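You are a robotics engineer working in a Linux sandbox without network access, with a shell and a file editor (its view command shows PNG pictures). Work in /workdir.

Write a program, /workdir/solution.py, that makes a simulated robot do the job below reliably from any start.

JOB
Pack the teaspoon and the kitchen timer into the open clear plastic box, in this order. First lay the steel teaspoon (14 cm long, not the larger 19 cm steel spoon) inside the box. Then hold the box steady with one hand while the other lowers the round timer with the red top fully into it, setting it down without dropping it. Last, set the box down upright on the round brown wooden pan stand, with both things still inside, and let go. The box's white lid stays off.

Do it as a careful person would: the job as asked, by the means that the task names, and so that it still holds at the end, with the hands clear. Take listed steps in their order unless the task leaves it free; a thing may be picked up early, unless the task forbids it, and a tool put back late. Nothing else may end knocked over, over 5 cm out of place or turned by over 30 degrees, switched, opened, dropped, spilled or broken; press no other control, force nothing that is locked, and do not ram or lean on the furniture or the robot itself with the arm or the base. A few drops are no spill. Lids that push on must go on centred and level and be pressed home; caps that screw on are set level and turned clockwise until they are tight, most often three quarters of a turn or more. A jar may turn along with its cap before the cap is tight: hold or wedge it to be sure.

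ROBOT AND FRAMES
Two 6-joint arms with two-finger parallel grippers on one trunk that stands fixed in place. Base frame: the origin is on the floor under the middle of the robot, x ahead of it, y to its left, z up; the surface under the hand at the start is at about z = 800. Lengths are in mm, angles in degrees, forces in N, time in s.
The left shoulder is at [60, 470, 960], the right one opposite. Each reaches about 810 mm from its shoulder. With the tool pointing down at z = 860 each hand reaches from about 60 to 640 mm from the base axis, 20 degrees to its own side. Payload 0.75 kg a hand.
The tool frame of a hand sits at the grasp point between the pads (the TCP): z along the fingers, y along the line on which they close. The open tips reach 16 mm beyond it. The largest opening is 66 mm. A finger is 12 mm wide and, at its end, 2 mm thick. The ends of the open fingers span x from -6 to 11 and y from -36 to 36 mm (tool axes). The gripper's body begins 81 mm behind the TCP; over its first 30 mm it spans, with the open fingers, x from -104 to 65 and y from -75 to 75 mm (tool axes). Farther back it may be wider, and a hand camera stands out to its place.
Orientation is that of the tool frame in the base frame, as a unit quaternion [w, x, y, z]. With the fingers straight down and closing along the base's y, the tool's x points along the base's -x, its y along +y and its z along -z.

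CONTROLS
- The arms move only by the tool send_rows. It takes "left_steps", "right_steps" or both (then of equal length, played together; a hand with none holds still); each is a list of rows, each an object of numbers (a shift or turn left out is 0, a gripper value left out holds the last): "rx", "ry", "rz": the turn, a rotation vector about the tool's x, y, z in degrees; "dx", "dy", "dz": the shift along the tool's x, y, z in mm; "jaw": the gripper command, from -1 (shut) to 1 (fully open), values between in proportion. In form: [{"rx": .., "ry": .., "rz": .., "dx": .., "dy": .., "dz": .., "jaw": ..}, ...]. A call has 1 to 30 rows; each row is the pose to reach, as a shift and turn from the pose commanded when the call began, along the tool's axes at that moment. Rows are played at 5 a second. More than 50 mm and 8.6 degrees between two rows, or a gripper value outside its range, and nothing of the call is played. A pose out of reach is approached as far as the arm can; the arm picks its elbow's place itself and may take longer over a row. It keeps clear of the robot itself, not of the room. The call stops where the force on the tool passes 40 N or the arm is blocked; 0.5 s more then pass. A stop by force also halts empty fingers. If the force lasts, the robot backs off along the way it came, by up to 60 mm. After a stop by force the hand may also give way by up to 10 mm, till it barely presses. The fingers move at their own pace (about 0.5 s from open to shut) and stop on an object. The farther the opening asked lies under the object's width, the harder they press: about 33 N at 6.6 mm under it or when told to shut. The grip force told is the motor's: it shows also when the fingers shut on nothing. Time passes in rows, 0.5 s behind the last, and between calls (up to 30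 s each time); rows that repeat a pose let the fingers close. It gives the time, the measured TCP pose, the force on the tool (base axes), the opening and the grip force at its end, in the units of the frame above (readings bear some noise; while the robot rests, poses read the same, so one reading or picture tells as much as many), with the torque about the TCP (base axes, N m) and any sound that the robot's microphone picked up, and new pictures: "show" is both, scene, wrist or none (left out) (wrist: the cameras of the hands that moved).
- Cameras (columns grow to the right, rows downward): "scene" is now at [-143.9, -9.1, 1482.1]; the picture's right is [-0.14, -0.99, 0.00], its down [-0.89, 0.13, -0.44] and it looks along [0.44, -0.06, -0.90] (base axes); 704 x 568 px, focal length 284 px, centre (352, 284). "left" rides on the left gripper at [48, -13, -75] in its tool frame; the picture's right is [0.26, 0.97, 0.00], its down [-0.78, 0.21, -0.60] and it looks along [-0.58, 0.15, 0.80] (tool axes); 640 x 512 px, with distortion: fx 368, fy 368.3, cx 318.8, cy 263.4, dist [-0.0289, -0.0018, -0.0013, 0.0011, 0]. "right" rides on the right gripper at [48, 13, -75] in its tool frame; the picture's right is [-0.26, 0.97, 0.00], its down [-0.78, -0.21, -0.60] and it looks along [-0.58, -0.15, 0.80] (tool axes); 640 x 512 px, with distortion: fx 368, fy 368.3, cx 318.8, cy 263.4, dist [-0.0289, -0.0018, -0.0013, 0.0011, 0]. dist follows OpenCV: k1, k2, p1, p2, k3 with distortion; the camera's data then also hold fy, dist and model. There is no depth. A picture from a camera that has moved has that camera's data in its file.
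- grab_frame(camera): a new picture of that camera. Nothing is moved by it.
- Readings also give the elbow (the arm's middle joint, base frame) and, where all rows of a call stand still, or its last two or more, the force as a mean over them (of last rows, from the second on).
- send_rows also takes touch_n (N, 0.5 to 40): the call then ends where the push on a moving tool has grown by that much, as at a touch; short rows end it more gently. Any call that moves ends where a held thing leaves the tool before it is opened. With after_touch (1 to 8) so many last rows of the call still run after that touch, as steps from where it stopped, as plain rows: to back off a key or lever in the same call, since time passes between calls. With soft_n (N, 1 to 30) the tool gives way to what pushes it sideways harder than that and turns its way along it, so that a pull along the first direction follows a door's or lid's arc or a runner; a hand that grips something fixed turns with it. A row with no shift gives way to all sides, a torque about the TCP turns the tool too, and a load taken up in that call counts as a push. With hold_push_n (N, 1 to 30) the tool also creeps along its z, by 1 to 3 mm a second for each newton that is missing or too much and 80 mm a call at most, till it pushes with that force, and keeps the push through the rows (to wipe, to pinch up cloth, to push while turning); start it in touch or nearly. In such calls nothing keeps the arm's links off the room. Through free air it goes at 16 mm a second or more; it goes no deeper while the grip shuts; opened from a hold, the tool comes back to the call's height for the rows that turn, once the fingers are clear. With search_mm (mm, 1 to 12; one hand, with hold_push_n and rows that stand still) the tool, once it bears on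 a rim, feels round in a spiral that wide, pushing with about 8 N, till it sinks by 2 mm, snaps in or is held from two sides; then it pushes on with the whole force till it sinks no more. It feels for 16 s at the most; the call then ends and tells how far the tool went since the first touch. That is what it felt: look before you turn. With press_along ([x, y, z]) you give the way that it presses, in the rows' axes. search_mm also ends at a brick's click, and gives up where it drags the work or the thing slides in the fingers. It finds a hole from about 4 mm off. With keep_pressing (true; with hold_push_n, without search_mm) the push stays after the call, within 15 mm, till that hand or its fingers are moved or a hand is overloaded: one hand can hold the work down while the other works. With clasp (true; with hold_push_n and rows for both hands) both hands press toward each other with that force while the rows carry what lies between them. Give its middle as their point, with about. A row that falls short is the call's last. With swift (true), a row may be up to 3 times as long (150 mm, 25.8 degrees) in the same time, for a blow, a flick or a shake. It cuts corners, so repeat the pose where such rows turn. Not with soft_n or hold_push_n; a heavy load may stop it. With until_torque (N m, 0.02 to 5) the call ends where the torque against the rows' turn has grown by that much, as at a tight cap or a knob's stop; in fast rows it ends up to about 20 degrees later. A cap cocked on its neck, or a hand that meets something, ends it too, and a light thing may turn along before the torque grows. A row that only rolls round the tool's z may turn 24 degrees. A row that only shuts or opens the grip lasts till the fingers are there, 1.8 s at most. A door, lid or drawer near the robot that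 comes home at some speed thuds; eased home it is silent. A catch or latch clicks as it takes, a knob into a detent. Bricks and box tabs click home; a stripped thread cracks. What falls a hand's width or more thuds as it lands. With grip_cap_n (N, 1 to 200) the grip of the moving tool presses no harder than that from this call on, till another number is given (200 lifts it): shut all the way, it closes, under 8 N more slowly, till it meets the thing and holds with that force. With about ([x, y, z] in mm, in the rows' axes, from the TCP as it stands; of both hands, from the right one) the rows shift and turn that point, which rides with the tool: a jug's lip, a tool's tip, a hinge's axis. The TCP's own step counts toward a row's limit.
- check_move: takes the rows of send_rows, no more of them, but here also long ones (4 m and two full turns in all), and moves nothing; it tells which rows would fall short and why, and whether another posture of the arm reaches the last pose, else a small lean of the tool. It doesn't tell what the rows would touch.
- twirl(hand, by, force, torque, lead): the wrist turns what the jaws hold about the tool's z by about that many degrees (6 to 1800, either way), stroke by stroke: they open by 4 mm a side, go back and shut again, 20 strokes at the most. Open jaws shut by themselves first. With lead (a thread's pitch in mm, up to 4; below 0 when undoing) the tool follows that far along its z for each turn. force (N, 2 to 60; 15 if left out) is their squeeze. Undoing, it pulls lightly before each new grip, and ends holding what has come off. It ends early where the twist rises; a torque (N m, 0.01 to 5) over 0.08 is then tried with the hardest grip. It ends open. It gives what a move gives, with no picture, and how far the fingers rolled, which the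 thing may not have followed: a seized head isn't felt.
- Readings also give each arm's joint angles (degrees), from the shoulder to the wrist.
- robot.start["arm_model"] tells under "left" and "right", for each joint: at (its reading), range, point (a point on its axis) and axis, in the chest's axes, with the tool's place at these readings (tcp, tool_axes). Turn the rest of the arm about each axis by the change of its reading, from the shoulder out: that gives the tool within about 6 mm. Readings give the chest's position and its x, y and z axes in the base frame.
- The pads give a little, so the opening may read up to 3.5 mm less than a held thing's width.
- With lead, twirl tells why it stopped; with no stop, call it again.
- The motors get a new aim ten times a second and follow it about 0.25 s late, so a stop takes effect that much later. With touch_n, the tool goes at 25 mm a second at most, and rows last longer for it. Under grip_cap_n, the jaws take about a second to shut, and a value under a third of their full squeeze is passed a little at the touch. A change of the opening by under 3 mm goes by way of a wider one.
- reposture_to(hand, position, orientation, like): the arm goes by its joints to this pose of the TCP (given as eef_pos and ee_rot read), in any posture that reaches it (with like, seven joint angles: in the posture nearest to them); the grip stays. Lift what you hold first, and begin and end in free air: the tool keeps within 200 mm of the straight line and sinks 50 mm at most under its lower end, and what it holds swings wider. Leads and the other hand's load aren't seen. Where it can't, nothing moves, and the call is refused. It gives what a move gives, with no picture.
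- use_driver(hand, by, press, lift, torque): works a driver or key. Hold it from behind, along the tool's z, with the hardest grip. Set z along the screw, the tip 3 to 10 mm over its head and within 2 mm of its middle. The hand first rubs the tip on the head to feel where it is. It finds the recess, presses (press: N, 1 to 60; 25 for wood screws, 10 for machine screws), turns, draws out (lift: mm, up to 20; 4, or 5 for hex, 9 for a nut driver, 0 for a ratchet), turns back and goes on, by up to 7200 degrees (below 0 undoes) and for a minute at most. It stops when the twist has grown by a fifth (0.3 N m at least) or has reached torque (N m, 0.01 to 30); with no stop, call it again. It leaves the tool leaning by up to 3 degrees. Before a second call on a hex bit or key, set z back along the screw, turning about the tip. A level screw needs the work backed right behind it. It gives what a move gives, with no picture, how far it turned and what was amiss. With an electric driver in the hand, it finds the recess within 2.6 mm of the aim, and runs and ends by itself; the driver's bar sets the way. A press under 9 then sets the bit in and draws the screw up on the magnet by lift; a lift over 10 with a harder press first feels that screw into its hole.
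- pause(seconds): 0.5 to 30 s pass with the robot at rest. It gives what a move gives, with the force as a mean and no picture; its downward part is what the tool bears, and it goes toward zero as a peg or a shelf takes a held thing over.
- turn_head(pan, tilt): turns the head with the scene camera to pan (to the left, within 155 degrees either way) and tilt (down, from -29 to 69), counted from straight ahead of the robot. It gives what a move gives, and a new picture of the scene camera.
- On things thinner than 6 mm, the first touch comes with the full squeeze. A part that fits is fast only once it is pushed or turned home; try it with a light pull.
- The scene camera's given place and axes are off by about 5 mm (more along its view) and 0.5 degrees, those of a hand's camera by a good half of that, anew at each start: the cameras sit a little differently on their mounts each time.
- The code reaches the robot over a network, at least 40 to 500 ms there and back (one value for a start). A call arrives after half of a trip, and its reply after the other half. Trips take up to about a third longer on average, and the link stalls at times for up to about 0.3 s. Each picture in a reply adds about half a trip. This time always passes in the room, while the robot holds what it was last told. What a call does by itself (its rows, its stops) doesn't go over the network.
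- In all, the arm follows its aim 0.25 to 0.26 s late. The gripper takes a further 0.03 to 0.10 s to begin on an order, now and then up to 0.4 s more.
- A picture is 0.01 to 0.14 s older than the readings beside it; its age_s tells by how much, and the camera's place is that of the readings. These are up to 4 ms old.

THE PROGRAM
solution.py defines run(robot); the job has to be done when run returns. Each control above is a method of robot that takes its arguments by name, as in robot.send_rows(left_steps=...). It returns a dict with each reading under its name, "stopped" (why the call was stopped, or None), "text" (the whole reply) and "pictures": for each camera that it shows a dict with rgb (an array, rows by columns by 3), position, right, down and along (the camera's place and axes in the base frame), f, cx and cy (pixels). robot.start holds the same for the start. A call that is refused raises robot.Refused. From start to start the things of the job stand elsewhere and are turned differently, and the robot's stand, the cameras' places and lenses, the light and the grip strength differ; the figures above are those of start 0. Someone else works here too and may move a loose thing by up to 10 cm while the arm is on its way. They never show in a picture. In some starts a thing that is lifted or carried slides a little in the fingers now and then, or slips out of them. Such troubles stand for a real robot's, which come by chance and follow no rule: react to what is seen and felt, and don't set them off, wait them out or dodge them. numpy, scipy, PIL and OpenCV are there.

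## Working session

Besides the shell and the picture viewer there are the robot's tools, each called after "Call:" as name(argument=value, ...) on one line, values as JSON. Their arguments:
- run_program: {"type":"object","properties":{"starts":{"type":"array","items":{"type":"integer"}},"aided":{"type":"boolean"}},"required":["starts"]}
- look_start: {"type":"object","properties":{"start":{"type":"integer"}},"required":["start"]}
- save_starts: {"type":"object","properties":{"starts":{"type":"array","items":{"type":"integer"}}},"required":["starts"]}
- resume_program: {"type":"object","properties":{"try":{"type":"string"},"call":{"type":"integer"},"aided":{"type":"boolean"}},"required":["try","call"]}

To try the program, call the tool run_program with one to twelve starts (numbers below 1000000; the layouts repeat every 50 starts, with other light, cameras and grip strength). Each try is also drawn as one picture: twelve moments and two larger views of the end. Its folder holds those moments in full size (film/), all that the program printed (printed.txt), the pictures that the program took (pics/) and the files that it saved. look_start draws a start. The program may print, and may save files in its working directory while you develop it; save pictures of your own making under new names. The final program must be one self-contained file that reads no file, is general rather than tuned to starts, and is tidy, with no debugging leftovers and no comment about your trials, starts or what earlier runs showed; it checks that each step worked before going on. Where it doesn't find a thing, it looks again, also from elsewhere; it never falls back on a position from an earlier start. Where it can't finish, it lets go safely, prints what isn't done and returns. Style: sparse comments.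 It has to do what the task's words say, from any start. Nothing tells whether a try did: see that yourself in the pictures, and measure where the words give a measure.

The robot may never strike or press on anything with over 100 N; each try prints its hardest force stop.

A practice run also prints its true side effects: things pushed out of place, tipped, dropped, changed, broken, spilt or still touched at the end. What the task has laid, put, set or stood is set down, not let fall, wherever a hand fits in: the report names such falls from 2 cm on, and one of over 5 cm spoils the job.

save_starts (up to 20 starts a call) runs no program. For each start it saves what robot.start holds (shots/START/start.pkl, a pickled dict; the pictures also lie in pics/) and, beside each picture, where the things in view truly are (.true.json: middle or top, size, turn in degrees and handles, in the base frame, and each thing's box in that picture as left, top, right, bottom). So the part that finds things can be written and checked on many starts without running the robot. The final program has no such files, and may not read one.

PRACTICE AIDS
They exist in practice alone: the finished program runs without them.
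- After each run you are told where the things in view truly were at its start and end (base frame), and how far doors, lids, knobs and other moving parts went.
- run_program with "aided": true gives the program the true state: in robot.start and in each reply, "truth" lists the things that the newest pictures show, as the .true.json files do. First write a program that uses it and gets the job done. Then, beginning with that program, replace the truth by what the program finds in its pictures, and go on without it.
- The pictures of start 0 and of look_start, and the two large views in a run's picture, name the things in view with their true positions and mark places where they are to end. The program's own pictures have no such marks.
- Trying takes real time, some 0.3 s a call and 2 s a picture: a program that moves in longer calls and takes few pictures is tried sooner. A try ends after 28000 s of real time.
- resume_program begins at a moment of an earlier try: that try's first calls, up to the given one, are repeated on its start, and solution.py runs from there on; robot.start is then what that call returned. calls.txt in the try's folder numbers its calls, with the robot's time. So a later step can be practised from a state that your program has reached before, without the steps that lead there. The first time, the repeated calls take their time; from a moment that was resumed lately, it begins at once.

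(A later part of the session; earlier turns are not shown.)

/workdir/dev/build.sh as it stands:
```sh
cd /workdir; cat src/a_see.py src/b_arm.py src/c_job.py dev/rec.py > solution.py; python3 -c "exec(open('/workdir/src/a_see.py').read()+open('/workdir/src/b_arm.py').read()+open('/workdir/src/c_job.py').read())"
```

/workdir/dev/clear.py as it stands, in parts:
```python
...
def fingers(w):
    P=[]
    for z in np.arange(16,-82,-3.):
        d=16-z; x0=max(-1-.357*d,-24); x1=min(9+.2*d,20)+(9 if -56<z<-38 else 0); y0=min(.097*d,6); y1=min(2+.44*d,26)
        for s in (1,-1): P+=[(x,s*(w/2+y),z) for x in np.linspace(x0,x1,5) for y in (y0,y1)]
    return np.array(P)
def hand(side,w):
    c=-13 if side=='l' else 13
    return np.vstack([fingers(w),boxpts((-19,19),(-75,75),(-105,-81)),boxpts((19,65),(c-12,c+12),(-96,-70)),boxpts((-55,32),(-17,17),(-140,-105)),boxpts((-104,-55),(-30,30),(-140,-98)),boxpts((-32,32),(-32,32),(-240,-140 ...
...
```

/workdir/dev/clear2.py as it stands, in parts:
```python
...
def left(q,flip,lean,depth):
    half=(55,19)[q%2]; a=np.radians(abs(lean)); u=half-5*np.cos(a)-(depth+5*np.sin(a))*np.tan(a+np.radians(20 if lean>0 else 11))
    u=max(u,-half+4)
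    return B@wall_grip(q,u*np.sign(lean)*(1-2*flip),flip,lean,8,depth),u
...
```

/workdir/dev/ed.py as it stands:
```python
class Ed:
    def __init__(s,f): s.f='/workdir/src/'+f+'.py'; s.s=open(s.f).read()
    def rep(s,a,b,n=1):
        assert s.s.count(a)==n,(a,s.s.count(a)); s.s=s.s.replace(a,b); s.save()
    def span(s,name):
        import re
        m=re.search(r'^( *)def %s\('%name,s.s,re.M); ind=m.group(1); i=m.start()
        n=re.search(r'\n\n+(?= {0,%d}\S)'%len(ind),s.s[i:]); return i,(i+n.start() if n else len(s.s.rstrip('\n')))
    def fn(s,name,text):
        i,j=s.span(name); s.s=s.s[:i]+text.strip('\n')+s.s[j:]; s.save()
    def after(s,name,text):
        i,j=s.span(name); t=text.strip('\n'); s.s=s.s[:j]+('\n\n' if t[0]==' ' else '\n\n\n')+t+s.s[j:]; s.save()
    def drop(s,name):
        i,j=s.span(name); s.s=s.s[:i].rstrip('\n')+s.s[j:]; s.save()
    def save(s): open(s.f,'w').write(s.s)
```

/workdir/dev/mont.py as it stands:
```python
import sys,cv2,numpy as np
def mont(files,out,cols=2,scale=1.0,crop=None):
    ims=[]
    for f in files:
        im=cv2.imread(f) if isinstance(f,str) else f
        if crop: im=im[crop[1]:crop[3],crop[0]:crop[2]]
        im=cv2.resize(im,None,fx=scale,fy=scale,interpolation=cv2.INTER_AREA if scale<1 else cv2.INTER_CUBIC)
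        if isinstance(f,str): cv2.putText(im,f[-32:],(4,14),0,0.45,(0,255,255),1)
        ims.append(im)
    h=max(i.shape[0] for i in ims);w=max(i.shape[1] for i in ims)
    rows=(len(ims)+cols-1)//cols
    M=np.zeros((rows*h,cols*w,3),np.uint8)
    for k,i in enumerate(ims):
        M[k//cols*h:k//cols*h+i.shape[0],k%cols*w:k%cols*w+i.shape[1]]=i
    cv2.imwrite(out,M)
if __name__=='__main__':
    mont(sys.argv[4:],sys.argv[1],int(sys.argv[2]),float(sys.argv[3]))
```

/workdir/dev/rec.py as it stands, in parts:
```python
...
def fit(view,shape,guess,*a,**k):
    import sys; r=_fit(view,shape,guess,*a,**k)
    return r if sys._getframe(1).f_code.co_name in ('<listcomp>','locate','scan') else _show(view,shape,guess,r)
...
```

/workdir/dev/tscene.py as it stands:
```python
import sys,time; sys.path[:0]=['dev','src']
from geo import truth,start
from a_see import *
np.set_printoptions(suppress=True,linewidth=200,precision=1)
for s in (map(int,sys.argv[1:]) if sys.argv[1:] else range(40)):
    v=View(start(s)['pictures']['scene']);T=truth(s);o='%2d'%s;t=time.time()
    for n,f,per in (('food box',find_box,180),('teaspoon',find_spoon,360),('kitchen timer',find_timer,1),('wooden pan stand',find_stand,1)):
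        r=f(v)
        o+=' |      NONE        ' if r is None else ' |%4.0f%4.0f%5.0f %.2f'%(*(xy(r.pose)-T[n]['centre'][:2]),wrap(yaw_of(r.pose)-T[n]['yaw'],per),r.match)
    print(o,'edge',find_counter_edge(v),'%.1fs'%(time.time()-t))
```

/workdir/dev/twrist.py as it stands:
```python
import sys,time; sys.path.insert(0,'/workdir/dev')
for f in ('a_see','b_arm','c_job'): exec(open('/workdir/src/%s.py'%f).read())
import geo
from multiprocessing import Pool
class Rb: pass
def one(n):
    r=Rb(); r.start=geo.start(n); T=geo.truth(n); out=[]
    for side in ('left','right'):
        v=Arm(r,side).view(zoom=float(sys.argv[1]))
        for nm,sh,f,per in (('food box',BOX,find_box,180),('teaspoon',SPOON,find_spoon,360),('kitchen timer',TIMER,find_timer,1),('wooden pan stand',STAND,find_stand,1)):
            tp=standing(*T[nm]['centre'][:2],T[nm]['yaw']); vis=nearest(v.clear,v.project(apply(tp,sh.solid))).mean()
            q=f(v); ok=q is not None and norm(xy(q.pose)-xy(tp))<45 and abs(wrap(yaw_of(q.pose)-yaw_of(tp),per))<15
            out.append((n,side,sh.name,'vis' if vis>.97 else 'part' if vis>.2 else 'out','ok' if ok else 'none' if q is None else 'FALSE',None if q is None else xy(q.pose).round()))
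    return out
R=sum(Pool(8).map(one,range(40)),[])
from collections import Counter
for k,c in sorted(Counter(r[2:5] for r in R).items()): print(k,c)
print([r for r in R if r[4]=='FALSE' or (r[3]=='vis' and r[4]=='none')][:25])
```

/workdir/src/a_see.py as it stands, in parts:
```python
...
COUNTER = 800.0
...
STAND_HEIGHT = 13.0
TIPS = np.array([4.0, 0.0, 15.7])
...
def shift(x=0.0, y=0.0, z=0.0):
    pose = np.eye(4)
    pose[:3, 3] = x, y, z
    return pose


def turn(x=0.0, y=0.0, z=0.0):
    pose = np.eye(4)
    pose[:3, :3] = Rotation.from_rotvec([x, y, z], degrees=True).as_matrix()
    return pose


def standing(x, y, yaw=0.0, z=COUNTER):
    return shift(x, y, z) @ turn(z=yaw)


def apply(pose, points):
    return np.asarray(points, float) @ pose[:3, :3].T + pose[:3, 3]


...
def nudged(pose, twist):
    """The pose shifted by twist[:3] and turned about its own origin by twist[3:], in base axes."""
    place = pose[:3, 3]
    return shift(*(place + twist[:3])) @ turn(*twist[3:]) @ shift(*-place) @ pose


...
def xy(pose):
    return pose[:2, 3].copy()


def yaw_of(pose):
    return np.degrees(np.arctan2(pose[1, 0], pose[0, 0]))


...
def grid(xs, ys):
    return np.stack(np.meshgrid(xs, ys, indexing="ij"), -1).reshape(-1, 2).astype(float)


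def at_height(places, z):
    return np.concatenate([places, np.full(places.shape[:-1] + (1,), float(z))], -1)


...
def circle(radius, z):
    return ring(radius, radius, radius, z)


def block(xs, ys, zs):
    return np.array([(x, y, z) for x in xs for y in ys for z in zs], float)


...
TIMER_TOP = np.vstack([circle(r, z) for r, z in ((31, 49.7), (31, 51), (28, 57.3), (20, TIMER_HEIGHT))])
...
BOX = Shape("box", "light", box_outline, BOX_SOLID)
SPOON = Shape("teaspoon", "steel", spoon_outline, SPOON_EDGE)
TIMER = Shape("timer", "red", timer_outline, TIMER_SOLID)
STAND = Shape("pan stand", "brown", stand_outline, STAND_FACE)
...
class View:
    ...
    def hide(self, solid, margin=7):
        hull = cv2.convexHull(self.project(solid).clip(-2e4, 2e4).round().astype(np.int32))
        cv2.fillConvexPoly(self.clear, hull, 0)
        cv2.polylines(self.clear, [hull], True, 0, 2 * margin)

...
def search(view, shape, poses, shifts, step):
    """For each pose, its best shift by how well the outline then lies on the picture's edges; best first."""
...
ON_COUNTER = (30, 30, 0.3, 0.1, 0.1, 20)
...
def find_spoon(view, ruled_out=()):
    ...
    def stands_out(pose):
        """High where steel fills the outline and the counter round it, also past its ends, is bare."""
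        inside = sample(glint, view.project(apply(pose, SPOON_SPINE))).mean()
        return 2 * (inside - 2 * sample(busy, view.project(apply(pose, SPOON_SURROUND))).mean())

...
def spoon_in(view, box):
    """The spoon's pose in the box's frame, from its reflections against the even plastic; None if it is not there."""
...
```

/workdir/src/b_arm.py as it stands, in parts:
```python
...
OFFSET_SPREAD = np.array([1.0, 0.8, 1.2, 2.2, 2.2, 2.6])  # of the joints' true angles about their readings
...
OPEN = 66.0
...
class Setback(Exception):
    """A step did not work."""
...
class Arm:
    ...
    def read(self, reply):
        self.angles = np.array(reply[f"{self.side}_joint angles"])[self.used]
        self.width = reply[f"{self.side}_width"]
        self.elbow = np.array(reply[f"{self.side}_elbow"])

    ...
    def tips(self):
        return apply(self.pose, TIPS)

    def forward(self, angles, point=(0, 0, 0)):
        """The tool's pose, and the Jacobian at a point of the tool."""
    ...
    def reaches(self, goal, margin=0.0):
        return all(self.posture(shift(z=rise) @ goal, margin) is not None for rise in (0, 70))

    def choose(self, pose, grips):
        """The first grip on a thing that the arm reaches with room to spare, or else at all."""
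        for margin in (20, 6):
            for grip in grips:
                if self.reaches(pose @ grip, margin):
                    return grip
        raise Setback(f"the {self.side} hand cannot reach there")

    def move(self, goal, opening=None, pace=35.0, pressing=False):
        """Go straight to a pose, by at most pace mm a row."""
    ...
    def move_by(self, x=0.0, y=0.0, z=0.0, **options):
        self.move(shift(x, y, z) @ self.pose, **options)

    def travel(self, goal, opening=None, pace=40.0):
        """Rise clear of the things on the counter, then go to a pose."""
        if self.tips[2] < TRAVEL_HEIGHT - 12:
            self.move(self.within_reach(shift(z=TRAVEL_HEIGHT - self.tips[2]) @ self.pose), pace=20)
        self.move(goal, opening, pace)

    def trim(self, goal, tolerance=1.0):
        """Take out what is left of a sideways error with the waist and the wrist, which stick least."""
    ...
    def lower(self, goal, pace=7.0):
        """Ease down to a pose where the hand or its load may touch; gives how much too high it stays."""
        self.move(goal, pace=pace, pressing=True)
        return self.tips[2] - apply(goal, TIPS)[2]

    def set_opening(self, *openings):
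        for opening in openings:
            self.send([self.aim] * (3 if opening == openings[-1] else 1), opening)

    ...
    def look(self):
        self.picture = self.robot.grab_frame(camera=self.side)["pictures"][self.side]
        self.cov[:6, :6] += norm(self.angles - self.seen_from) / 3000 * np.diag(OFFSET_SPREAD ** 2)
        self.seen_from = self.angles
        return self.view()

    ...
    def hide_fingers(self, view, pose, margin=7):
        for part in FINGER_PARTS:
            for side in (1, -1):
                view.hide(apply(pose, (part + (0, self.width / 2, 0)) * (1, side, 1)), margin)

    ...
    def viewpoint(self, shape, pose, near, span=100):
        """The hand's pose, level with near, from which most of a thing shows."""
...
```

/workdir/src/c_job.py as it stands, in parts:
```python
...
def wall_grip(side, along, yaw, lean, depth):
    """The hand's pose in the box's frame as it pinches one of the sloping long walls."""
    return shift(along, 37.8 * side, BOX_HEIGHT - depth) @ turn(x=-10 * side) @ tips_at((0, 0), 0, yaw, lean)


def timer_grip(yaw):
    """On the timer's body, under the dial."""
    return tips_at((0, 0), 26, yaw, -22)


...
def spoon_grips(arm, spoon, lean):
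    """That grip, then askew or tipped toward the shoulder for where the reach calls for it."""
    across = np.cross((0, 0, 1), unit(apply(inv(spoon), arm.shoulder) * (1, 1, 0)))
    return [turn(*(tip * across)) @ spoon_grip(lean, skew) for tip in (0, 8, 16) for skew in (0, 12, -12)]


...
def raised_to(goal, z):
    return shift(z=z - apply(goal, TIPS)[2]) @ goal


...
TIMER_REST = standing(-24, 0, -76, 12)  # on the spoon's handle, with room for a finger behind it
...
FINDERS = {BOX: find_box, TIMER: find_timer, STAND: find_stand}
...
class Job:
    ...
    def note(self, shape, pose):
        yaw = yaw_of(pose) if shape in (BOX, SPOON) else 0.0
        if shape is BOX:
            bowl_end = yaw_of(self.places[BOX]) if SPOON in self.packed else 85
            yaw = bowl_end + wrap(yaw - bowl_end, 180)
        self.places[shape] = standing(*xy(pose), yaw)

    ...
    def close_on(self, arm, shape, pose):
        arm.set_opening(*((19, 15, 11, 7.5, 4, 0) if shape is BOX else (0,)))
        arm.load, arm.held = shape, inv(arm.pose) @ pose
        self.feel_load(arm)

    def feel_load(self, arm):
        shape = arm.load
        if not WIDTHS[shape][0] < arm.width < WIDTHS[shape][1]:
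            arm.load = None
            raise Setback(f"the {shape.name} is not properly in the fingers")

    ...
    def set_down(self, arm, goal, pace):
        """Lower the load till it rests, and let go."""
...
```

```bash
cd /workdir; awk '/== take_spoon/{f=1} f' runs/015_start18/log.txt | grep -v "timer m" | cut -c1-190 | head -62
```

```text
== take_spoon #37 left
  #38 l move to [440. 132. 900.] err [ 2.4  1.9 -1.1] 
  v006 #39 teaspoon m0.95 s1.00 f0.94 d [ 11.1 -11.    0.    0.    0.    2.2] cam [ 3.  -4.1  1.1 -1.9 -1.3  0.2]
  #40 l move to [491. 101. 873.] err [-0.8 -1.   0.2] 
  #41 l move to [491. 101. 821.] err [-2.1  1.5 -0.7] 
  v007 #42 teaspoon m0.01 s0.54 f0.00 d [ 2.   0.9 -0.  -0.  -0.   0.2] cam [ 0.5  0.  -0.6  0.2 -0.3  0.1]
SETBACK the teaspoon is not where it was
TRUTH #42  | d box [329, -24, 830] y-94 t0 | spoon [453, 12, 807] y138 t18 | timer [500, -323, 817] y-24 t0 0.0
TRUTH #43    before | d box [329, -24, 830] y-94 t0 | spoon [453, 12, 807] y138 t18 | timer [500, -323, 817] y-24 t0 0.0
TRUTH #44 l jaw 46.0 w 46.0 | d box [329, -24, 830] y-94 t0 | spoon [453, 12, 807] y138 t18 | timer [500, -323, 817] y-24 t0 0.0
  #45 l move to [488. 103. 895.] err [ 1.4 -1.3 -1.1] 
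== survey #46
  #47 l move to [310. 350. 990.] err [-1.6  2.1  0.8] 
  v009 #48 pan stand m0.95 s1.00 f0.93 d [ 0.3  0.1  0.1  0.  -0.   0.5]
  places box [328. -13. 800.] 86 timer [ 504. -316.  800.] 0 teaspoon [456.  21. 800.] 136 pan stand [437. 318. 800.] 0 edge 263.0
TRUTH #48  | d box [329, -24, 830] y-94 t0 | spoon [453, 12, 807] y138 t18 | timer [500, -323, 817] y-24 t0 0.0
== take_spoon #48 left
  #49 l move to [403.  33. 900.] err [ 2.8 -1.4 -0. ] 
  v010 #50 teaspoon m0.47 s1.00 f0.71 d [-6.8  3.9  0.  -0.  -0.   3.4] cam [-1.4  0.4  0.3  0.1  0.8  0.2]
SETBACK the teaspoon is not where it was
TRUTH #50  | d box [329, -24, 830] y-94 t0 | spoon [453, 12, 807] y138 t18 | timer [500, -323, 817] y-24 t0 0.0
== survey #52
  #53 l move to [310. 350. 990.] err [-0.3  0.3  0.4] 
  v012 #54 pan stand m0.92 s1.00 f0.91 d [ 0.   0.2  0.1  0.  -0.  -0.7]
  places box [328. -13. 800.] 86 timer [ 504. -316.  800.] 0 teaspoon [227. 260. 800.] -93 pan stand [437. 318. 800.] 0 edge 263.0
TRUTH #54  | d box [329, -24, 830] y-94 t0 | spoon [453, 12, 807] y138 t18 | timer [500, -323, 817] y-24 t0 0.0
== take_spoon #54 left
  #56 l move to [237. 184. 900.] err [-1.3  0.3 -1.3] 
  v013 #57 teaspoon m0.45 s0.55 f0.12 d [ 31.1 -26.9   0.    0.   -0.    2.9] cam [ 0.  -0.8  0.1 -0.4  0.1  0.3]
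SETBACK the teaspoon is not where it was
TRUTH #57  | d box [329, -24, 830] y-94 t0 | spoon [453, 12, 807] y138 t18 | timer [500, -323, 817] y-24 t0 0.0
== survey #59
  #61 l move to [310. 350. 990.] err [ 0.4 -0.4 -0.5] 
== look_into_box #62
  #63 r move to [289. -65. 930.] err [ 0.7 -0.  -1.6] 
  v015 #64 box m0.99 s1.00 f1.00 d [ 0.2  0.1  0.  -0.  -0.  -1.4] cam [-0.6  1.2 -1.4  0.9  0.7  0.1]
  #65 r move to [ 310. -350.  990.] err [-2.3 -1.1 -1. ] 
== look_around #65
  #66 l move to [ 300.  130. 1020.] err [ 0.3 -0.6  0.2] 
  #69 l move to [ 400.  200. 1020.] err [ 2.4 -0.7  0.6] 
  #72 l move to [ 290.  330. 1020.] err [-0.2 -0.1 -0.7] 
  #75 l move to [310. 350. 990.] err [-2.1  0.9 -0. ] 
  #76 r move to [ 300. -130. 1020.] err [1.9 2.4 1.1] 
  #79 r move to [ 400. -200. 1020.] err [-1.1  0.5 -1.3] 
  #82 r move to [ 290. -330. 1020.] err [0.2 0.3 0.3] 
  #85 r move to [ 310. -350.  990.] err [-1.3 -0.5  0.6] 
SETBACK the teaspoon is not to be seen
TRUTH #85  | d box [329, -24, 830] y-94 t0 | spoon [453, 12, 807] y138 t18 | timer [500, -323, 817] y-24 t0 0.0
== survey #87
  v017 #88 pan stand m0.91 s1.00 f0.87 d [ 0.5 -0.2  0.1  0.  -0.   0.3]
  places box [328. -13. 800.] 86 timer [ 504. -316.  800.] 0 teaspoon [455.  21. 800.] 136 pan stand [437. 318. 800.] 0 edge 263.0
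TRUTH #88  | d box [329, -24, 830] y-94 t0 | spoon [453, 12, 807] y138 t18 | timer [500, -323, 817] y-24 t0 0.0
== take_spoon #88 left
  #89 l move to [403.  34. 900.] err [-1.1  0.1 -0.6] 
  v018 #90 teaspoon m0.47 s1.00 f0.70 d [-5.8  4.6  0.  -0.  -0.   2.7] cam [-0.3  1.2 -1.   0.5  0.2 -0.1]
SETBACK the teaspoon is not where it was
TRUTH #90  | d box [329, -24, 830] y-94 t0 | spoon [453, 12, 807] y138 t18 | timer [500, -323, 817] y-24 t0 0.0
== survey #92
  #93 l move to [310. 350. 990.] err [ 2.  -0.2  1.5] 
  v020 #94 pan stand m1.00 s1.00 f0.99 d [ 0.3  0.1  0.1  0.  -0.  -0.9]
  places box [328. -13. 800.] 86 timer [ 504. -316.  800.] 0 teaspoon [226. 259. 800.] -94 pan stand [437. 318. 800.] 0 edge 263.0
TRUTH #94  | d box [329, -24, 830] y-94 t0 | spoon [453, 12, 807] y138 t18 | timer [500, -323, 817] y-24 t0 0.0
```

```bash
cd /workdir; python3 dev/mont.py /tmp/a.png 2 1 runs/015_start18/v006* runs/015_start18/v010* runs/015_start18/v013* runs/015_start18/v009*; python3 - <<'E'
import pickle
st,L=pickle.load(open('runs/015_start18/log.pkl','rb'))
for i in (39,40,41,42,48,50,90):
    for t in L[i-1][2].get('truth') or []:
        if t['name']=='teaspoon': print(i,L[i-1][0],{k:v for k,v in t.items() if k!='box'})
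E
```

```text
39 grab_frame {'name': 'teaspoon', 'centre': [483.0, 95.0, 807.0], 'size': [140.0, 29.0, 14.0], 'yaw': 129.0, 'tilt': 0, 'foot_top_z': [800.0, 814.0], 'handles': [[495.0, 80.0, 807.0]]}
40 send_rows {'name': 'teaspoon', 'centre': [483.0, 95.0, 807.0], 'size': [140.0, 29.0, 14.0], 'yaw': 129.0, 'tilt': 0, 'foot_top_z': [800.0, 814.0], 'handles': [[495.0, 80.0, 807.0]]}
41 send_rows {'name': 'teaspoon', 'centre': [452.0, 11.0, 807.0], 'size': [140.0, 29.0, 14.0], 'yaw': 138.0, 'tilt': 14, 'foot_top_z': [797.0, 818.0], 'handles': [[467.0, -2.0, 807.0]]}
42 grab_frame {'name': 'teaspoon', 'centre': [453.0, 12.0, 807.0], 'size': [140.0, 29.0, 14.0], 'yaw': 138.0, 'tilt': 18, 'foot_top_z': [796.0, 819.0], 'handles': [[467.0, -1.0, 807.0]]}
48 grab_frame {'name': 'teaspoon', 'centre': [453.0, 12.0, 807.0], 'size': [140.0, 29.0, 14.0], 'yaw': 138.0, 'tilt': 18, 'foot_top_z': [796.0, 819.0], 'handles': [[467.0, -1.0, 807.0]]}
50 grab_frame {'name': 'teaspoon', 'centre': [453.0, 12.0, 807.0], 'size': [140.0, 29.0, 14.0], 'yaw': 138.0, 'tilt': 18, 'foot_top_z': [796.0, 819.0], 'handles': [[467.0, -1.0, 807.0]]}
90 grab_frame {'name': 'teaspoon', 'centre': [453.0, 12.0, 807.0], 'size': [140.0, 29.0, 14.0], 'yaw': 138.0, 'tilt': 18, 'foot_top_z': [796.0, 819.0], 'handles': [[467.0, -1.0, 807.0]]}
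```

View /tmp/a.png

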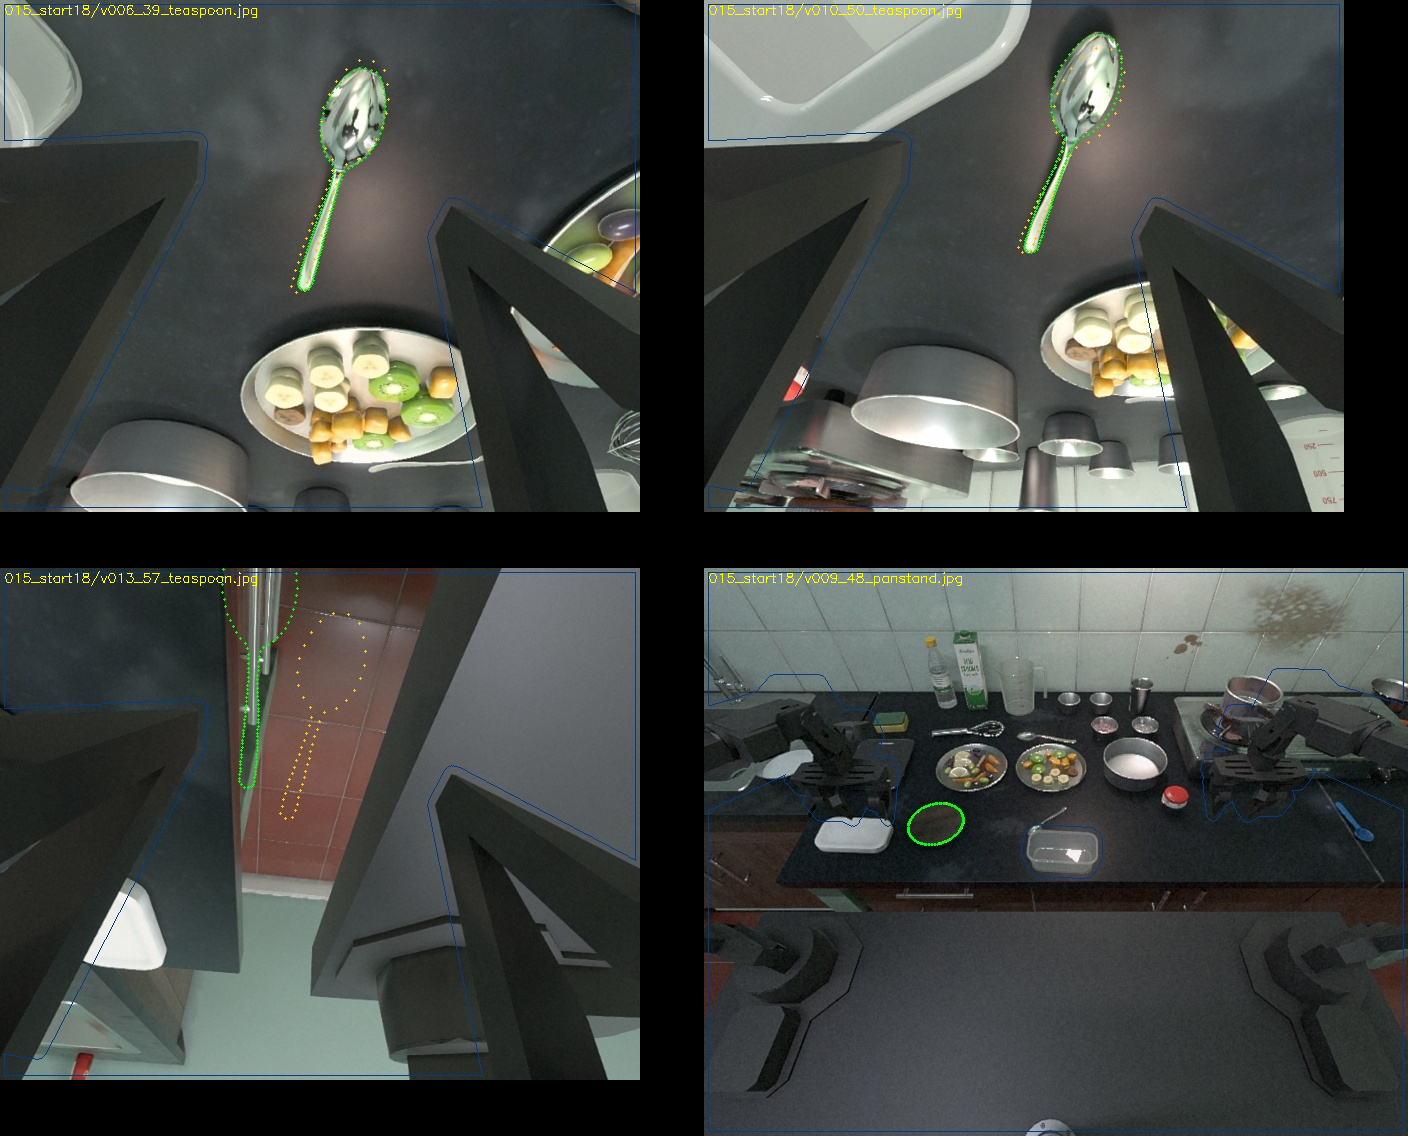

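```bash
cd /workdir; cat > dev/slide.py <<'E'
import pickle,sys,numpy as np
from scipy.spatial.transform import Rotation as R
for d in sys.argv[1:]:
    st,L=pickle.load(open(d+'/log.pkl','rb')); last={}; out=[]
    for i,(n,k,r) in enumerate(L,1):
        if 'left_eef_pos' not in r: continue
        T={t['name']:t for t in r.get('truth') or []}
        for s in ('left','right'):
            if r[s+'_grip_force']<15 or r[s+'_width']<1: last.pop(s,None); continue
            q=r[s+'_ee_rot']; M=R.from_quat(np.r_[q[1:],q[0]]).as_matrix(); p=np.array(r[s+'_eef_pos'])
            nm=last[s][0] if s in last else 'kitchen timer' if r[s+'_width']>40 else 'teaspoon' if p[2]<838 else 'food box'
            if nm not in T: continue
            c=M.T@(np.array(T[nm]['centre'])-p)
            if s in last and np.linalg.norm(c-last[s][1])>2.2+.02*np.linalg.norm(p-last[s][2])+.2*np.degrees(R.from_matrix(M@last[s][3].T).magnitude()): out.append('#%d %s %s t%d'%(i,nm[-5:],(c-last[s][1]).round(),T[nm]['tilt']))
            last[s]=(nm,c,p,M)
    print(d[5:],*out)
E
python3 dev/slide.py runs/01[345]_* | cut -c1-260; grep -E "SETBACK|TRUTH" runs/015_start8/log.txt | awk -F'|' '{print $4}' | uniq | head -5
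```

```text
013_start0
013_start1
013_start2
013_start3
013_start5
013_start6
014_start10 #108 d box [-3. -3.  3.] t4 #112 d box [ 2.  2. -2.] t2
014_start11
014_start12 #105 d box [-10.  -5.   3.] t12 #109 d box [ 7.  3. -3.] t2
014_start7
014_start8
014_start9 #110 d box [-2. -4.  2.] t3
015_start13
015_start14
015_start15
015_start16 #118 d box [-3. -2.  2.] t4
015_start17
015_start18
015_start19
015_start8
 timer [314, -268, 817] y-149 t0 0.0
 timer [315, -270, 817] y-149 t0 0.0
 timer [335, -78, 833] y-156 t2 0.1
 timer [334, -77, 829] y-154 t10 0.0
 timer [382, 216, 843] y-154 t15 -0.0
```

```bash
cd /workdir; cat > dev/tr.py <<'E'
import pickle,sys,numpy as np
st,L=pickle.load(open('runs/'+sys.argv[1]+'/log.pkl','rb'))
for i in range(int(sys.argv[2]),min(int(sys.argv[3]),len(L))+1):
    n,k,r=L[i-1]; T={t['name']:t for t in r.get('truth') or []}; s='left' if 'left_steps' in k else 'right' if 'right_steps' in k else None
    print(i,n[:4],*(['%s %d'%(s[0],len(k[s+'_steps'])),np.round(r[s+'_eef_pos']).astype(int),'w%.1f g%.0f'%(r[s+'_width'],r[s+'_grip_force'])] if s else []),*['|%s %s y%d t%d'%(m[-3:],np.array(T[m]['centre']).astype(int),T[m]['yaw'],T[m]['tilt']) for m in ('food box','teaspoon','kitchen timer') if m in T],r.get('stopped') or '')
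E
python3 dev/tr.py 014_start12 103 114; for d in runs/01[45]_*; do python3 - $d <<'E'
import pickle,sys
st,L=pickle.load(open(sys.argv[1]+'/log.pkl','rb'))
tl=[(t['tilt'],r.get('left_width'),r.get('left_grip_force')) for n,k,r in L[-22:] for t in r.get('truth') or [] if t['name']=='food box' and n=='send_rows']
print(sys.argv[1][9:],max(tl),end='; ')
E
done; sed -n '/== take_box/h;//!H;${x;p}' runs/014_start12/log.txt | head -14 | cut -c1-170; python3 dev/mont.py /tmp/a.png 2 1 runs/014_start12/film/$(ls runs/014_start12/film | sed -n 11p) runs/014_start12/v023*; ls runs/014_start12/film
```

```text
103 send r 9 [ 308 -349 1008] w65.9 g0 |box [318 -25 830] y100 t0 |oon [317 -24 811] y89 t5 |mer [325 -47 828] y16 t13 
104 grab |box [318 -25 830] y100 t0 |oon [317 -24 811] y89 t5 |mer [325 -47 828] y16 t13 
105 send l 8 [353  18 886] w5.8 g28 |box [319 -14 854] y97 t12 |oon [318 -10 836] y86 t12 |mer [325 -50 843] y16 t20 
106 send l 21 [408 346 891] w5.8 g28 |box [374 312 859] y97 t11 |oon [373 316 841] y86 t11 |mer [381 276 849] y16 t19 
107 send l 2 [410 359 890] w5.8 g28 |box [376 324 859] y97 t10 |oon [375 329 840] y86 t10 |mer [382 288 849] y16 t18 
108 grab |box [376 324 859] y97 t10 |oon [375 329 840] y86 t10 |mer [382 288 849] y16 t18 
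109 send l 7 [410 363 870] w5.8 g27 |box [375 324 845] y97 t2 |oon [373 325 826] y87 t6 |mer [381 286 840] y17 t12 
110 send l 1 [410 363 870] w5.8 g14 |box [375 324 845] y97 t1 |oon [373 325 825] y87 t6 |mer [381 286 840] y17 t12 
111 send l 1 [410 363 869] w7.4 g5 |box [374 324 843] y98 t0 |oon [370 324 824] y88 t6 |mer [381 286 839] y18 t11 
112 send l 1 [410 362 870] w10.2 g0 |box [374 324 843] y98 t0 |oon [370 324 824] y88 t6 |mer [381 286 839] y18 t11 
113 send l 3 [410 362 869] w24.3 g0 |box [374 324 843] y98 t0 |oon [370 324 824] y88 t6 |mer [381 286 839] y18 t11 
114 send l 5 [410 362 904] w24.3 g0 |box [374 324 843] y98 t0 |oon [370 324 824] y88 t6 |mer [381 286 839] y18 t11 
start10 (4, 5.3, 33.2); start11 (1, 5.0, 10.9); start12 (12, 5.8, 27.7); start7 (2, 4.9, 28.7); start8 (0, 65.9, 0.1); start9 (3, 5.0, 25.7); start13 (2, 5.0, 10.5); start14 (4, 5.5, 7.6); start15 (5, 4.8, 28.2); start16 (4, 5.3, 33.2); start17 (2, 5.2, 5.8); start18 (0, 66.0, 0.2); start19 (6, 5.9, 5.2); start8 (6, 5.9, 6.6); == take_box #62 left
  #64 l move to [371. -23. 925.] err [ 2.5  1.8 -2.4] 
  v015 #65 box m0.91 s1.00 f0.99 d [-0.2  4.3  0.  -0.  -0.   0.3] cam [-0.3  0.2 -0.9  0.2 -0.  -0.1]
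  #66 l move to [351.   1. 883.] err [-0.6 -0.6 -4. ] 
  v016 #67 box m0.98 s0.47 f0.47 d [ 0.3 -0.   0.   0.  -0.  -0.2] cam [-0.4  0.1 -0.5  0.  -0.  -0.1]
TRUTH #67    before | d box [320, -24, 830] y99 t0 | spoon [316, -23, 811] y89 t13 | timer [458, -105, 817] y3 t0 0.0
TRUTH #68 l jaw 26 w 25.9 | d box [320, -24, 830] y99 t0 | spoon [316, -23, 811] y89 t13 | timer [458, -105, 817] y3 t0 0.0
  #69 l move to [351.   1. 844.] err [-0.4  0.2  4.9] 
  #69 trim err [-0.4  0.2]
TRUTH #69    before | d box [320, -24, 830] y99 t0 | spoon [316, -23, 811] y89 t13 | timer [458, -105, 817] y3 t0 0.0
TRUTH #75 l jaw 0 w 6.1 | d box [318, -25, 830] y100 t0 | spoon [315, -24, 811] y89 t13 | timer [458, -105, 817] y3 t0 0.0
== lower_timer #75
  #76 r move to [278. -79. 925.] err [-0.3  0.3 -1. ] 
  v017 #77 box m0.78 s0.71 f0.68 d [-1.2 -1.  -0.2  0.3 -0.   0.5] cam [ 0.1 -0.4  0.3 -0.2 -0.1  0.3]
00_0s.png
01_13s.png
02_26s.png
03_44s.png
04_55s.png
05_72s.png
06_88s.png
07_101s.png
08_119s.png
09_141s.png
10_159s.png
11_173s.png
```

```bash
cd /workdir; cat dev/clear2.py; sed -n 1,30p dev/clear.py | cut -c1-220
```

```text
__name__='x'; exec(open('/workdir/dev/clear.py').read())
from scipy.optimize import differential_evolution
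B=standing(0,0,90,0); HL=hand('l',4); HR=hand('r',66); FR=fingers(66); TL=cKDTree(HL); HR=HR[HR[:,1]>-5]; C=circle(31,0)[::4]
def left(q,flip,lean,depth):
    half=(55,19)[q%2]; a=np.radians(abs(lean)); u=half-5*np.cos(a)-(depth+5*np.sin(a))*np.tan(a+np.radians(20 if lean>0 else 11))
    u=max(u,-half+4)
    return B@wall_grip(q,u*np.sign(lean)*(1-2*flip),flip,lean,8,depth),u
def ev(Lp,yaw,lean,roll,u,zt):
    Rp=shift(0,u,8)@turn(x=roll)@tips_at((0,0),zt,yaw,lean)
    gap=min(inner_gap(apply(inv(B)@shift(z=z)@Rp,FR)) for z in (0,5))
    P=np.vstack([apply(inv(Lp)@shift(z=z)@Rp,HR) for z in (0,20,40,62)]+[apply(inv(Lp)@shift(0,u,8+z),C) for z in range(30,130,10)])
    return min(TL.query(P,distance_upper_bound=60)[0].min(),60),gap
if 1:
  for zt in (25,42):
    for name,q,flip,sg in (('far camup',2,1,1),('far camdown',2,0,-1),('near camup',0,0,1),('near camdown',0,1,-1),('end>far camup',3,0,1),('end>near camdown',3,0,-1),('end>near camup',3,1,1),('end>far camdown',3,1,-1)):
        def f(p):
            c,g=ev(left(q,flip,sg*p[0],15)[0],*p[1:],zt); return -(c-5*max(0,5-g))
        r=differential_evolution(f,[(1,50 if q!=3 else (38 if sg>0 else 46)),(-50,50),(-35,35),(0,8),(-34,-5)],maxiter=14,popsize=8,seed=1,polish=False)
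        Lp,u=left(q,flip,sg*r.x[0],15); print(zt,name,'u0 %d'%u,'[lean | yaw lean roll u]',r.x.round(),np.round(ev(Lp,*r.x[1:],zt),1),flush=True)
import sys,itertools; exec(open('/workdir/src/a_see.py').read()); exec(open('/workdir/src/b_arm.py').read())
from scipy.spatial import cKDTree
def boxpts(x,y,z,s=6):
    g=[np.linspace(a,b,max(2,int((b-a)/s)+1)) for a,b in (x,y,z)]
    P=np.stack(np.meshgrid(*g),-1).reshape(-1,3)
    return P[sum(np.isin(P[:,i],(g[i][0],g[i][-1])) for i in range(3))>0]
def fingers(w):
    P=[]
    for z in np.arange(16,-82,-3.):
        d=16-z; x0=max(-1-.357*d,-24); x1=min(9+.2*d,20)+(9 if -56<z<-38 else 0); y0=min(.097*d,6); y1=min(2+.44*d,26)
        for s in (1,-1): P+=[(x,s*(w/2+y),z) for x in np.linspace(x0,x1,5) for y in (y0,y1)]
    return np.array(P)
def hand(side,w):
    c=-13 if side=='l' else 13
    return np.vstack([fingers(w),boxpts((-19,19),(-75,75),(-105,-81)),boxpts((19,65),(c-12,c+12),(-96,-70)),boxpts((-55,32),(-17,17),(-140,-105)),boxpts((-104,-55),(-30,30),(-140,-98)),boxpts((-32,32),(-32,32),(-240,-140
def wall_grip(quarter, along, flip, lean, roll=8, depth=25):
    out = BOX_HALF[(quarter + 1) % 2] - 6.6
    return turn(z=90 * quarter) @ shift(along, out, BOX_HEIGHT - depth) @ turn(x=-roll) @ turn(z=180 * flip) @ turn(y=180 + lean) @ shift(*-TIPS)
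def inner_gap(P):
    P=P[P[:,2]<62]; t=(61-P[:,2])/59*5
    q=abs(P[:,:2])-np.c_[55+0*t,19+0*t]; d=norm(np.maximum(q,0),axis=1)+np.minimum(q.max(1),0)
    return (20.5-t-d).min()
if __name__=='__main__':
    B=standing(0,0,90,0); HL=hand('l',4); HR=hand('r',66); FR=fingers(66)
    Ls={}
    for lean,depth in ((25,18),(35,18),(35,14),(45,14),(50,12)):
        u=55-5*np.cos(np.radians(lean))-(depth+5*np.sin(np.radians(lean)))*np.tan(np.radians(lean+20))
        Ls['far l%d d%d u%d'%(lean,depth,u)]=B@wall_grip(2,-u,1,lean,8,depth); Ls['near l%d d%d u%d'%(lean,depth,u)]=B@wall_grip(0,u,0,lean,8,depth)
    for flip in (0,1):
        for lean in (30,-38):
```

```bash
cd /workdir; cat > dev/clear3.py <<'E'
__name__='x'; exec(open('/workdir/dev/clear.py').read()); exec(open('/workdir/src/c_job.py').read())
HL=hand('l',4); HR=hand('r',66); TL=cKDTree(HL); C=circle(31,0)[::2]
Rp=TIMER_REST@timer_grip(0)
for a,l,d in ((23,32,17),(20,32,22),(21,30,23),(23,30,22),(24,28,23),(22,30,24),(18,34,22),(23,31,21)):
    Lp=wall_grip(-1,a,0,l,d)
    P=np.vstack([apply(inv(Lp)@shift(z=z)@Rp,HR) for z in (0,20,40,62)]); Q=np.vstack([apply(inv(Lp)@TIMER_REST@shift(z=z),C) for z in range(0,130,6)])
    dd=TL.query(P)[0]; an=np.radians(l)
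    print(a,l,d,'hand %.1f at'%dd.min(),P[dd.argmin()].round(),'timer %.1f'%TL.query(Q)[0].min(),'edge %.0f'%(a+5*np.cos(an)+(d+5*np.sin(an))*np.tan(an+np.radians(20))))
E
python3 dev/clear3.py; for d in runs/01[45]_*; do awk '/== take_box .* left/{s=""} /move to.*84[34].\]/{s=$0} /l jaw 0/{w=$7} /== lower_timer/{print s, "w", w}' $d/log.txt | sed 's/.*err//' | tr '\n' ' '; echo -n "${d:14};"; done
```

```text
23 32 17 hand 22.4 at [ 27.  85. -63.] timer 23.7 edge 52
20 32 22 hand 18.6 at [ 27.  86. -69.] timer 21.4 edge 56
21 30 23 hand 17.3 at [ 25.  86. -70.] timer 22.1 edge 56
23 30 22 hand 18.9 at [ 27.  86. -68.] timer 23.6 edge 57
24 28 23 hand 17.7 at [ 25.  86. -69.] timer 24.4 edge 57
22 30 24 hand 17.7 at [ 27.  87. -70.] timer 22.9 edge 58
18 34 22 hand 19.0 at [ 28.  86. -69.] timer 20.0 edge 56
23 31 21 hand 20.1 at [ 28.  86. -67.] timer 23.7 edge 56
 [0.3 0.8 2.2]  w 5.3 10; [-0.1  0.6 -0.2]  w 4.6 11; [-0.4  0.2  4.9]  w 6.1 12; [0.5 0.4 2.6]  w 5.0 7; [-1.1  0.8  2.4]  w 5.9 8; [-1.1  0.3  2.6]  w 5.1 9; [-1.3  1.7  0.9]  w 5.0 13; [-1.6 -1.6  2.6]  w 5.5 14; [ 0.1 -0.5  1.8]  w 5.5 15; [ 0.5 -0.7  4.1]  w 5.3 16; [ 0.2  0.4 -2.1]  w 4.8 17;18; [ 0.4 -1.1  2.4]  w 5.6 19; [-0.7 -1.4  4.6]  w 5.9 8;
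```

```bash
cd /workdir/dev; python3 - <<'E'
from ed import Ed
e=Ed('a_see')
e.rep('''ON_COUNTER = (30, 30, 0.3, 0.1, 0.1, 20)
NEARLY_LEVEL = (30, 30, 1.5, 1.0, 1.0, 20)
ANY_WAY = (30, 30, 8, 6, 6, 20)
''','''LEVEL = (30, 30, 0.3, 0.1, 0.1, 20)  # spreads along and about a thing's own axes
ROLLED = (30, 30, 0.3, 6, 0.1, 20)
PROPPED = (30, 30, 8, 8, 6, 20)
LIES = {BOX: [(shift(), LEVEL), (shift(z=8), PROPPED)],
        TIMER: [(shift(), LEVEL), (shift(z=12), PROPPED)],
        SPOON: [(shift(), ROLLED), (turn(x=18), ROLLED), (turn(x=-18), ROLLED),
                (shift(z=11.5) @ turn(y=-5.5) @ turn(x=180), PROPPED), (shift(z=8), PROPPED)]}
''')
e.fn('doubt','''
def doubt(pose, spread, frame=None):
    """The covariance of the twists of a thing and of a sure camera. The spread is in the axes of frame."""
    frame = pose if frame is None else frame
    axes, lever = frame[:3, :3].T, pose[:3, 3] - frame[:3, 3]
    twists = np.block([[axes, np.zeros((3, 9))], [np.radians(np.cross(axes, lever)), axes, np.zeros((3, 6))]])
    return twists.T @ np.diag(np.square(spread)) @ twists + 1e-6 * np.eye(12)
''')
e.fn('locate','''
def locate(view, shape, guess, within, turn_within=0.0, cov=None, hinge=None):
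    """The best fit of a shape near a guessed pose, turned about the vertical or about a hinge's z."""
    cov = doubt(guess, LEVEL) if cov is None else cov
    hinge = shift(*guess[:3, 3]) if hinge is None else hinge
    step = 3.0 if shape is SPOON else 4.0
    span = step * np.arange(-(within // step), within // step + 1)
    turns = 4.0 * np.arange(-(turn_within // 4), turn_within // 4 + 1)
    poses = [hinge @ turn(z=angle) @ inv(hinge) @ guess for angle in turns]
    ranked = search(view, shape, poses, at_height(grid(span, span), 0), step)
    fits = [fit(view, shape, pose, cov, 1.5 * step) for _, pose in ranked[:3]]
    return max(fits, key=lambda result: result.match + 0.5 * result.firm)
''')
e.rep('fit(view, shape, pose, doubt(ON_COUNTER), 1.5 * step)','fit(view, shape, pose, doubt(pose, LEVEL), 1.5 * step)')
e.rep('''< 3.2 * dark + 45:
            return result
    return None''','''< 3.2 * dark + 45:
            yield result.pose''')
e.rep('def find_spoon(view, ruled_out=()):','def find_spoon(view):')
e.rep('''        fresh = all(norm(xy(result.pose) - place) > 40 for place in ruled_out)
        if fresh and result.match > 0.55 and stands_out(result.pose) > 0.2:
            return result
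    return None''','''        if result.match > 0.55 and stands_out(result.pose) > 0.2:
            yield result.pose''')
e.rep('''            if result.match > 0.6:
                return result
    return None''','''            if result.match > 0.6:
                yield result.pose''')
e.rep('''< 0.35 * middle:
            return result
    return None''','''< 0.35 * middle:
            yield result.pose''')
e=Ed('b_arm')
e.rep('ANY_WAY * 3','PROPPED * 3')
e.fn('spot','''
    def spot(self, view, shape, guess=None):
        """The pose of a thing near the guess or, without one, where it was last found.
        Its known size and height also show how far the hand is off its readings."""
        first = 6 + 6 * list(self.found).index(shape)
        slot, best = slice(first, first + 6), None
        link = np.zeros((12, len(self.cov)))
        link[:6, slot] = np.eye(6)
        link[6:, :6] = self.forward(self.angles + self.offset, self.mount[:3, 3])[1]
        for lie, spread in [(None, None)] if guess is None else LIES[shape]:
            cov = self.cov.copy()
            if guess is None:
                cov[slot, slot] += np.diag([0.5, 0.5, 0, 0, 0, 0.2])
            else:
                cov[slot] = cov[:, slot] = 0
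                cov[slot, slot] = doubt(guess @ lie, spread)[:6, :6]
            prior = link @ cov @ link.T + np.diag(np.square((0,) * 6 + CAMERA_PLAY))
            if guess is None:
                result = fit(view, shape, self.found[shape], prior, 6.0)
            else:
                result = locate(view, shape, guess @ lie, 40, 0 if shape is TIMER else 12, prior)
            gain = cov @ link.T @ inv(prior)
            changes = (gain @ result.twists).reshape(-1, 6)
            fixed = guess is None or result.firm > max(0.4 * result.seen, 0.1)
            likely = norm((self.offset + changes[0]) / OFFSET_SPREAD) < 6
            if fixed and likely and result.match > (best[0].match + 0.1 if best else 0.55):
                best = result, changes, cov + gain @ (result.cov - prior) @ gain.T
                if result.match > 0.8:
                    break
        if best is None:
            raise Setback(f"the {shape.name} is not where it was")
        result, changes, self.cov = best
        self.offset = self.offset + changes[0]
        self.found = {other: nudged(pose, change) for (other, pose), change in zip(self.found.items(), changes[1:])}
        self.found[shape] = result.pose
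        pose = self.pose @ self.mount @ inv(nudged(view.pose, result.twists[6:])) @ result.pose
        view.pose = self.pose @ self.mount
        return pose
''')
e.rep('''REACH = 596.0''','''CAMERA_PLAY = (0.4, 0.4, 0.4, 0.2, 0.2, 0.2)
REACH = 596.0''')
e=Ed('c_job')
e.rep('wall_grip(-1, 23, 0, 32, 17)','wall_grip(-1, 22, 0, 32, 19)')
e.after('raised_to','''
def unrolled(spoon):
    """The spoon's pose without its roll about the neck."""
    along = spoon[:3, 0]
    return (standing(*apply(spoon, (0, 0, 7))[:2], yaw_of(spoon), apply(spoon, (0, 0, 7))[2])
            @ turn(y=-np.degrees(np.arcsin(along[2]))) @ shift(z=-7))
''')
e.rep('''        result = find_spoon(view, self.not_spoons) if shape is SPOON else FINDERS[shape](view)
        if result:
            self.note(shape, result.pose)
        return bool(result)
''','''        for pose in FINDERS[shape](view):
            if xy(pose)[0] > self.edge and all(norm(xy(pose) - place) > 30 for place in self.mistaken[shape]):
                self.note(shape, pose)
                return True
        return False
''')
e.rep('FINDERS = {BOX: find_box, TIMER: find_timer, STAND: find_stand}','FINDERS = {BOX: find_box, TIMER: find_timer, SPOON: find_spoon, STAND: find_stand}')
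e.rep('for shape in (BOX, TIMER, SPOON, STAND):','for shape in FINDERS:')
e.rep('self.not_spoons = []','self.mistaken = {shape: [] for shape in FINDERS}  # places where a close look did not show it')
e.rep('''                self.not_spoons.clear()
''','''                self.mistaken[shape].clear()
''')
e.fn('sight','''
    def sight(self, arm, shape, grip, height, span=100):
        """Find a thing with a hand's camera, from near the place where the hand is to work on it."""
        guess = arm.from_head @ self.places[shape]
        arm.travel(arm.viewpoint(shape, guess, raised_to(guess @ grip, COUNTER + height), span))
        view = arm.look()
        if self.left.load is shape:
            self.left.hide_fingers(view, guess @ inv(self.left.held))
        self.mistaken[shape].append(xy(self.places[shape]))
        pose = arm.spot(view, shape, guess)
        self.mistaken[shape].clear()
        arm.from_head = shift(*(xy(pose) - xy(self.places[shape])))
        return pose
''')
e.fn('take_spoon','''
    def take_spoon(self, arm, lean):
        guess = arm.from_head @ self.places[SPOON]
        spoon = unrolled(self.sight(arm, SPOON, arm.choose(guess, spoon_grips(arm, guess, lean)), 100))
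        grip = arm.choose(spoon, spoon_grips(arm, spoon, lean))
        arm.move(shift(z=72) @ spoon @ grip, 32)
        arm.move(shift(z=20) @ spoon @ grip, pace=18)
        spoon = arm.spot(arm.look(), SPOON)
        goal = unrolled(spoon) @ grip
        goal = raised_to(goal, max(apply(goal, TIPS)[2], COUNTER))
        arm.trim(goal, 2)
        if arm.lower(goal) > 3:
            arm.lower(goal)
        self.close_on(arm, SPOON, spoon)
        arm.move_by(z=22, pace=10)
        self.examine_load(arm)
''')
e.fn('examine_load','''
    def examine_load(self, arm):
        """Measure how the load hangs in the fingers."""
        self.feel_load(arm)
        arm.look()
        view, guess = arm.view(masked=False), arm.pose @ arm.held
        hinge = arm.pose @ shift(*TIPS) @ shift(z=-10) @ turn(x=90)
        if arm.load is not SPOON:
            arm.hide_fingers(view, arm.pose)
        if arm.load is BOX:
            view.hide(apply(guess @ TIMER_REST, TIMER_TOP), 30)
        spread = (3, 3, 1, 4, 3, 6) if arm.load is BOX else (4, 4, 3, 4, 4, 6)
        result = locate(view, arm.load, guess, 6, 0 if arm.load is TIMER else 16, doubt(guess, spread, hinge), hinge)
        if result.match > 0.5:
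            arm.held = inv(arm.pose) @ result.pose
''')
e.fn('lay_spoon','''
    def lay_spoon(self, arm, rest):
        def grip():
            return rest @ inv(unrolled(arm.pose @ arm.held)) @ arm.pose

        box = self.sight(arm, BOX, grip(), 130)
        self.examine_load(arm)
        arm.move(shift(z=78) @ box @ grip(), pace=25)
        self.examine_load(arm)
        goal = arm.spot(arm.view(), BOX) @ grip()
        arm.move(shift(z=61) @ goal, pace=10)
        arm.trim(goal)
        arm.move(shift(z=22) @ goal, pace=10)
        arm.trim(goal)
        self.set_down(arm, goal, 7)
        arm.set_opening(OPEN)
        box = self.sight(arm, BOX, inv(box) @ arm.pose, 130)
        if spoon_in(arm.view(), box) is None:
            raise Setback("the teaspoon is not in the box")
        self.packed.add(SPOON)
''')
e.rep('arm.reaches(arm.from_head @ box @ rest @ inv(arm.held), 15)','arm.reaches(arm.from_head @ box @ rest @ inv(unrolled(arm.pose @ arm.held)) @ arm.pose, 15)')
e.rep('''        arm.move(box @ grip, pace=12)
''','''        arm.move(box @ grip, pace=12)
        if arm.tips[2] > apply(box @ grip, TIPS)[2] + 2:
            arm.move(box @ grip)
''')
e.rep(', 125, 0, NEARLY_LEVEL)',', 125, 0)')
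e.rep('doubt((30, 30, 1, 3, 3, 5))','doubt(goal @ arm.held, (30, 30, 1, 3, 3, 5))')
e.rep('24, 8, doubt(NEARLY_LEVEL))','24, 8)')
e.rep('''        grips = [standing(0, 0, yaw_of(box) + turned, STAND_HEIGHT) @ inv(arm.held) for turned in (0, 25, -25, 50, -50)]
''','')
e.rep('''        for _ in range(3):
            stand = arm.from_head @ self.places[STAND]
            goal = stand @ arm.choose(stand, grips)
            arm.move(shift(z=22) @ goal, pace=20)
            self.feel_load(arm)
''','''        self.examine_load(arm)
        arm.move(standing(*xy(box), yaw_of(box), COUNTER + 35) @ inv(arm.held), pace=8)
        rests = [standing(0, 0, yaw_of(box) + turned, STAND_HEIGHT) for turned in (0, 25, -25, 50, -50)]
        for _ in range(3):
            stand = arm.from_head @ self.places[STAND]
            place = stand @ arm.choose(stand, [rest @ inv(arm.held) for rest in rests]) @ arm.held
            arm.move(shift(z=20) @ place @ inv(arm.held), pace=20)
            self.examine_load(arm)
''')
e.rep('doubt(goal @ arm.held, (30','doubt(place, (30')
e.rep('''                break
        self.set_down(arm, goal, 5)''','''                break
        self.set_down(arm, place @ inv(arm.held), 5)''')
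E
sed -i 's/r=f(v)$/r=next(f(v),None)/; s/xy(r.pose)/xy(r)/; s/yaw_of(r.pose)/yaw_of(r)/; s/,r.match)/,0)/' tscene.py; sed -i 's/q=f(v);/q=next(f(v),None);/; s/q\.pose/q/g' twrist.py
cd ..; sh dev/build.sh; grep -n "ON_COUNTER\|ANY_WAY\|NEARLY_LEVEL" src/*.py
```

```text
(no output)
```

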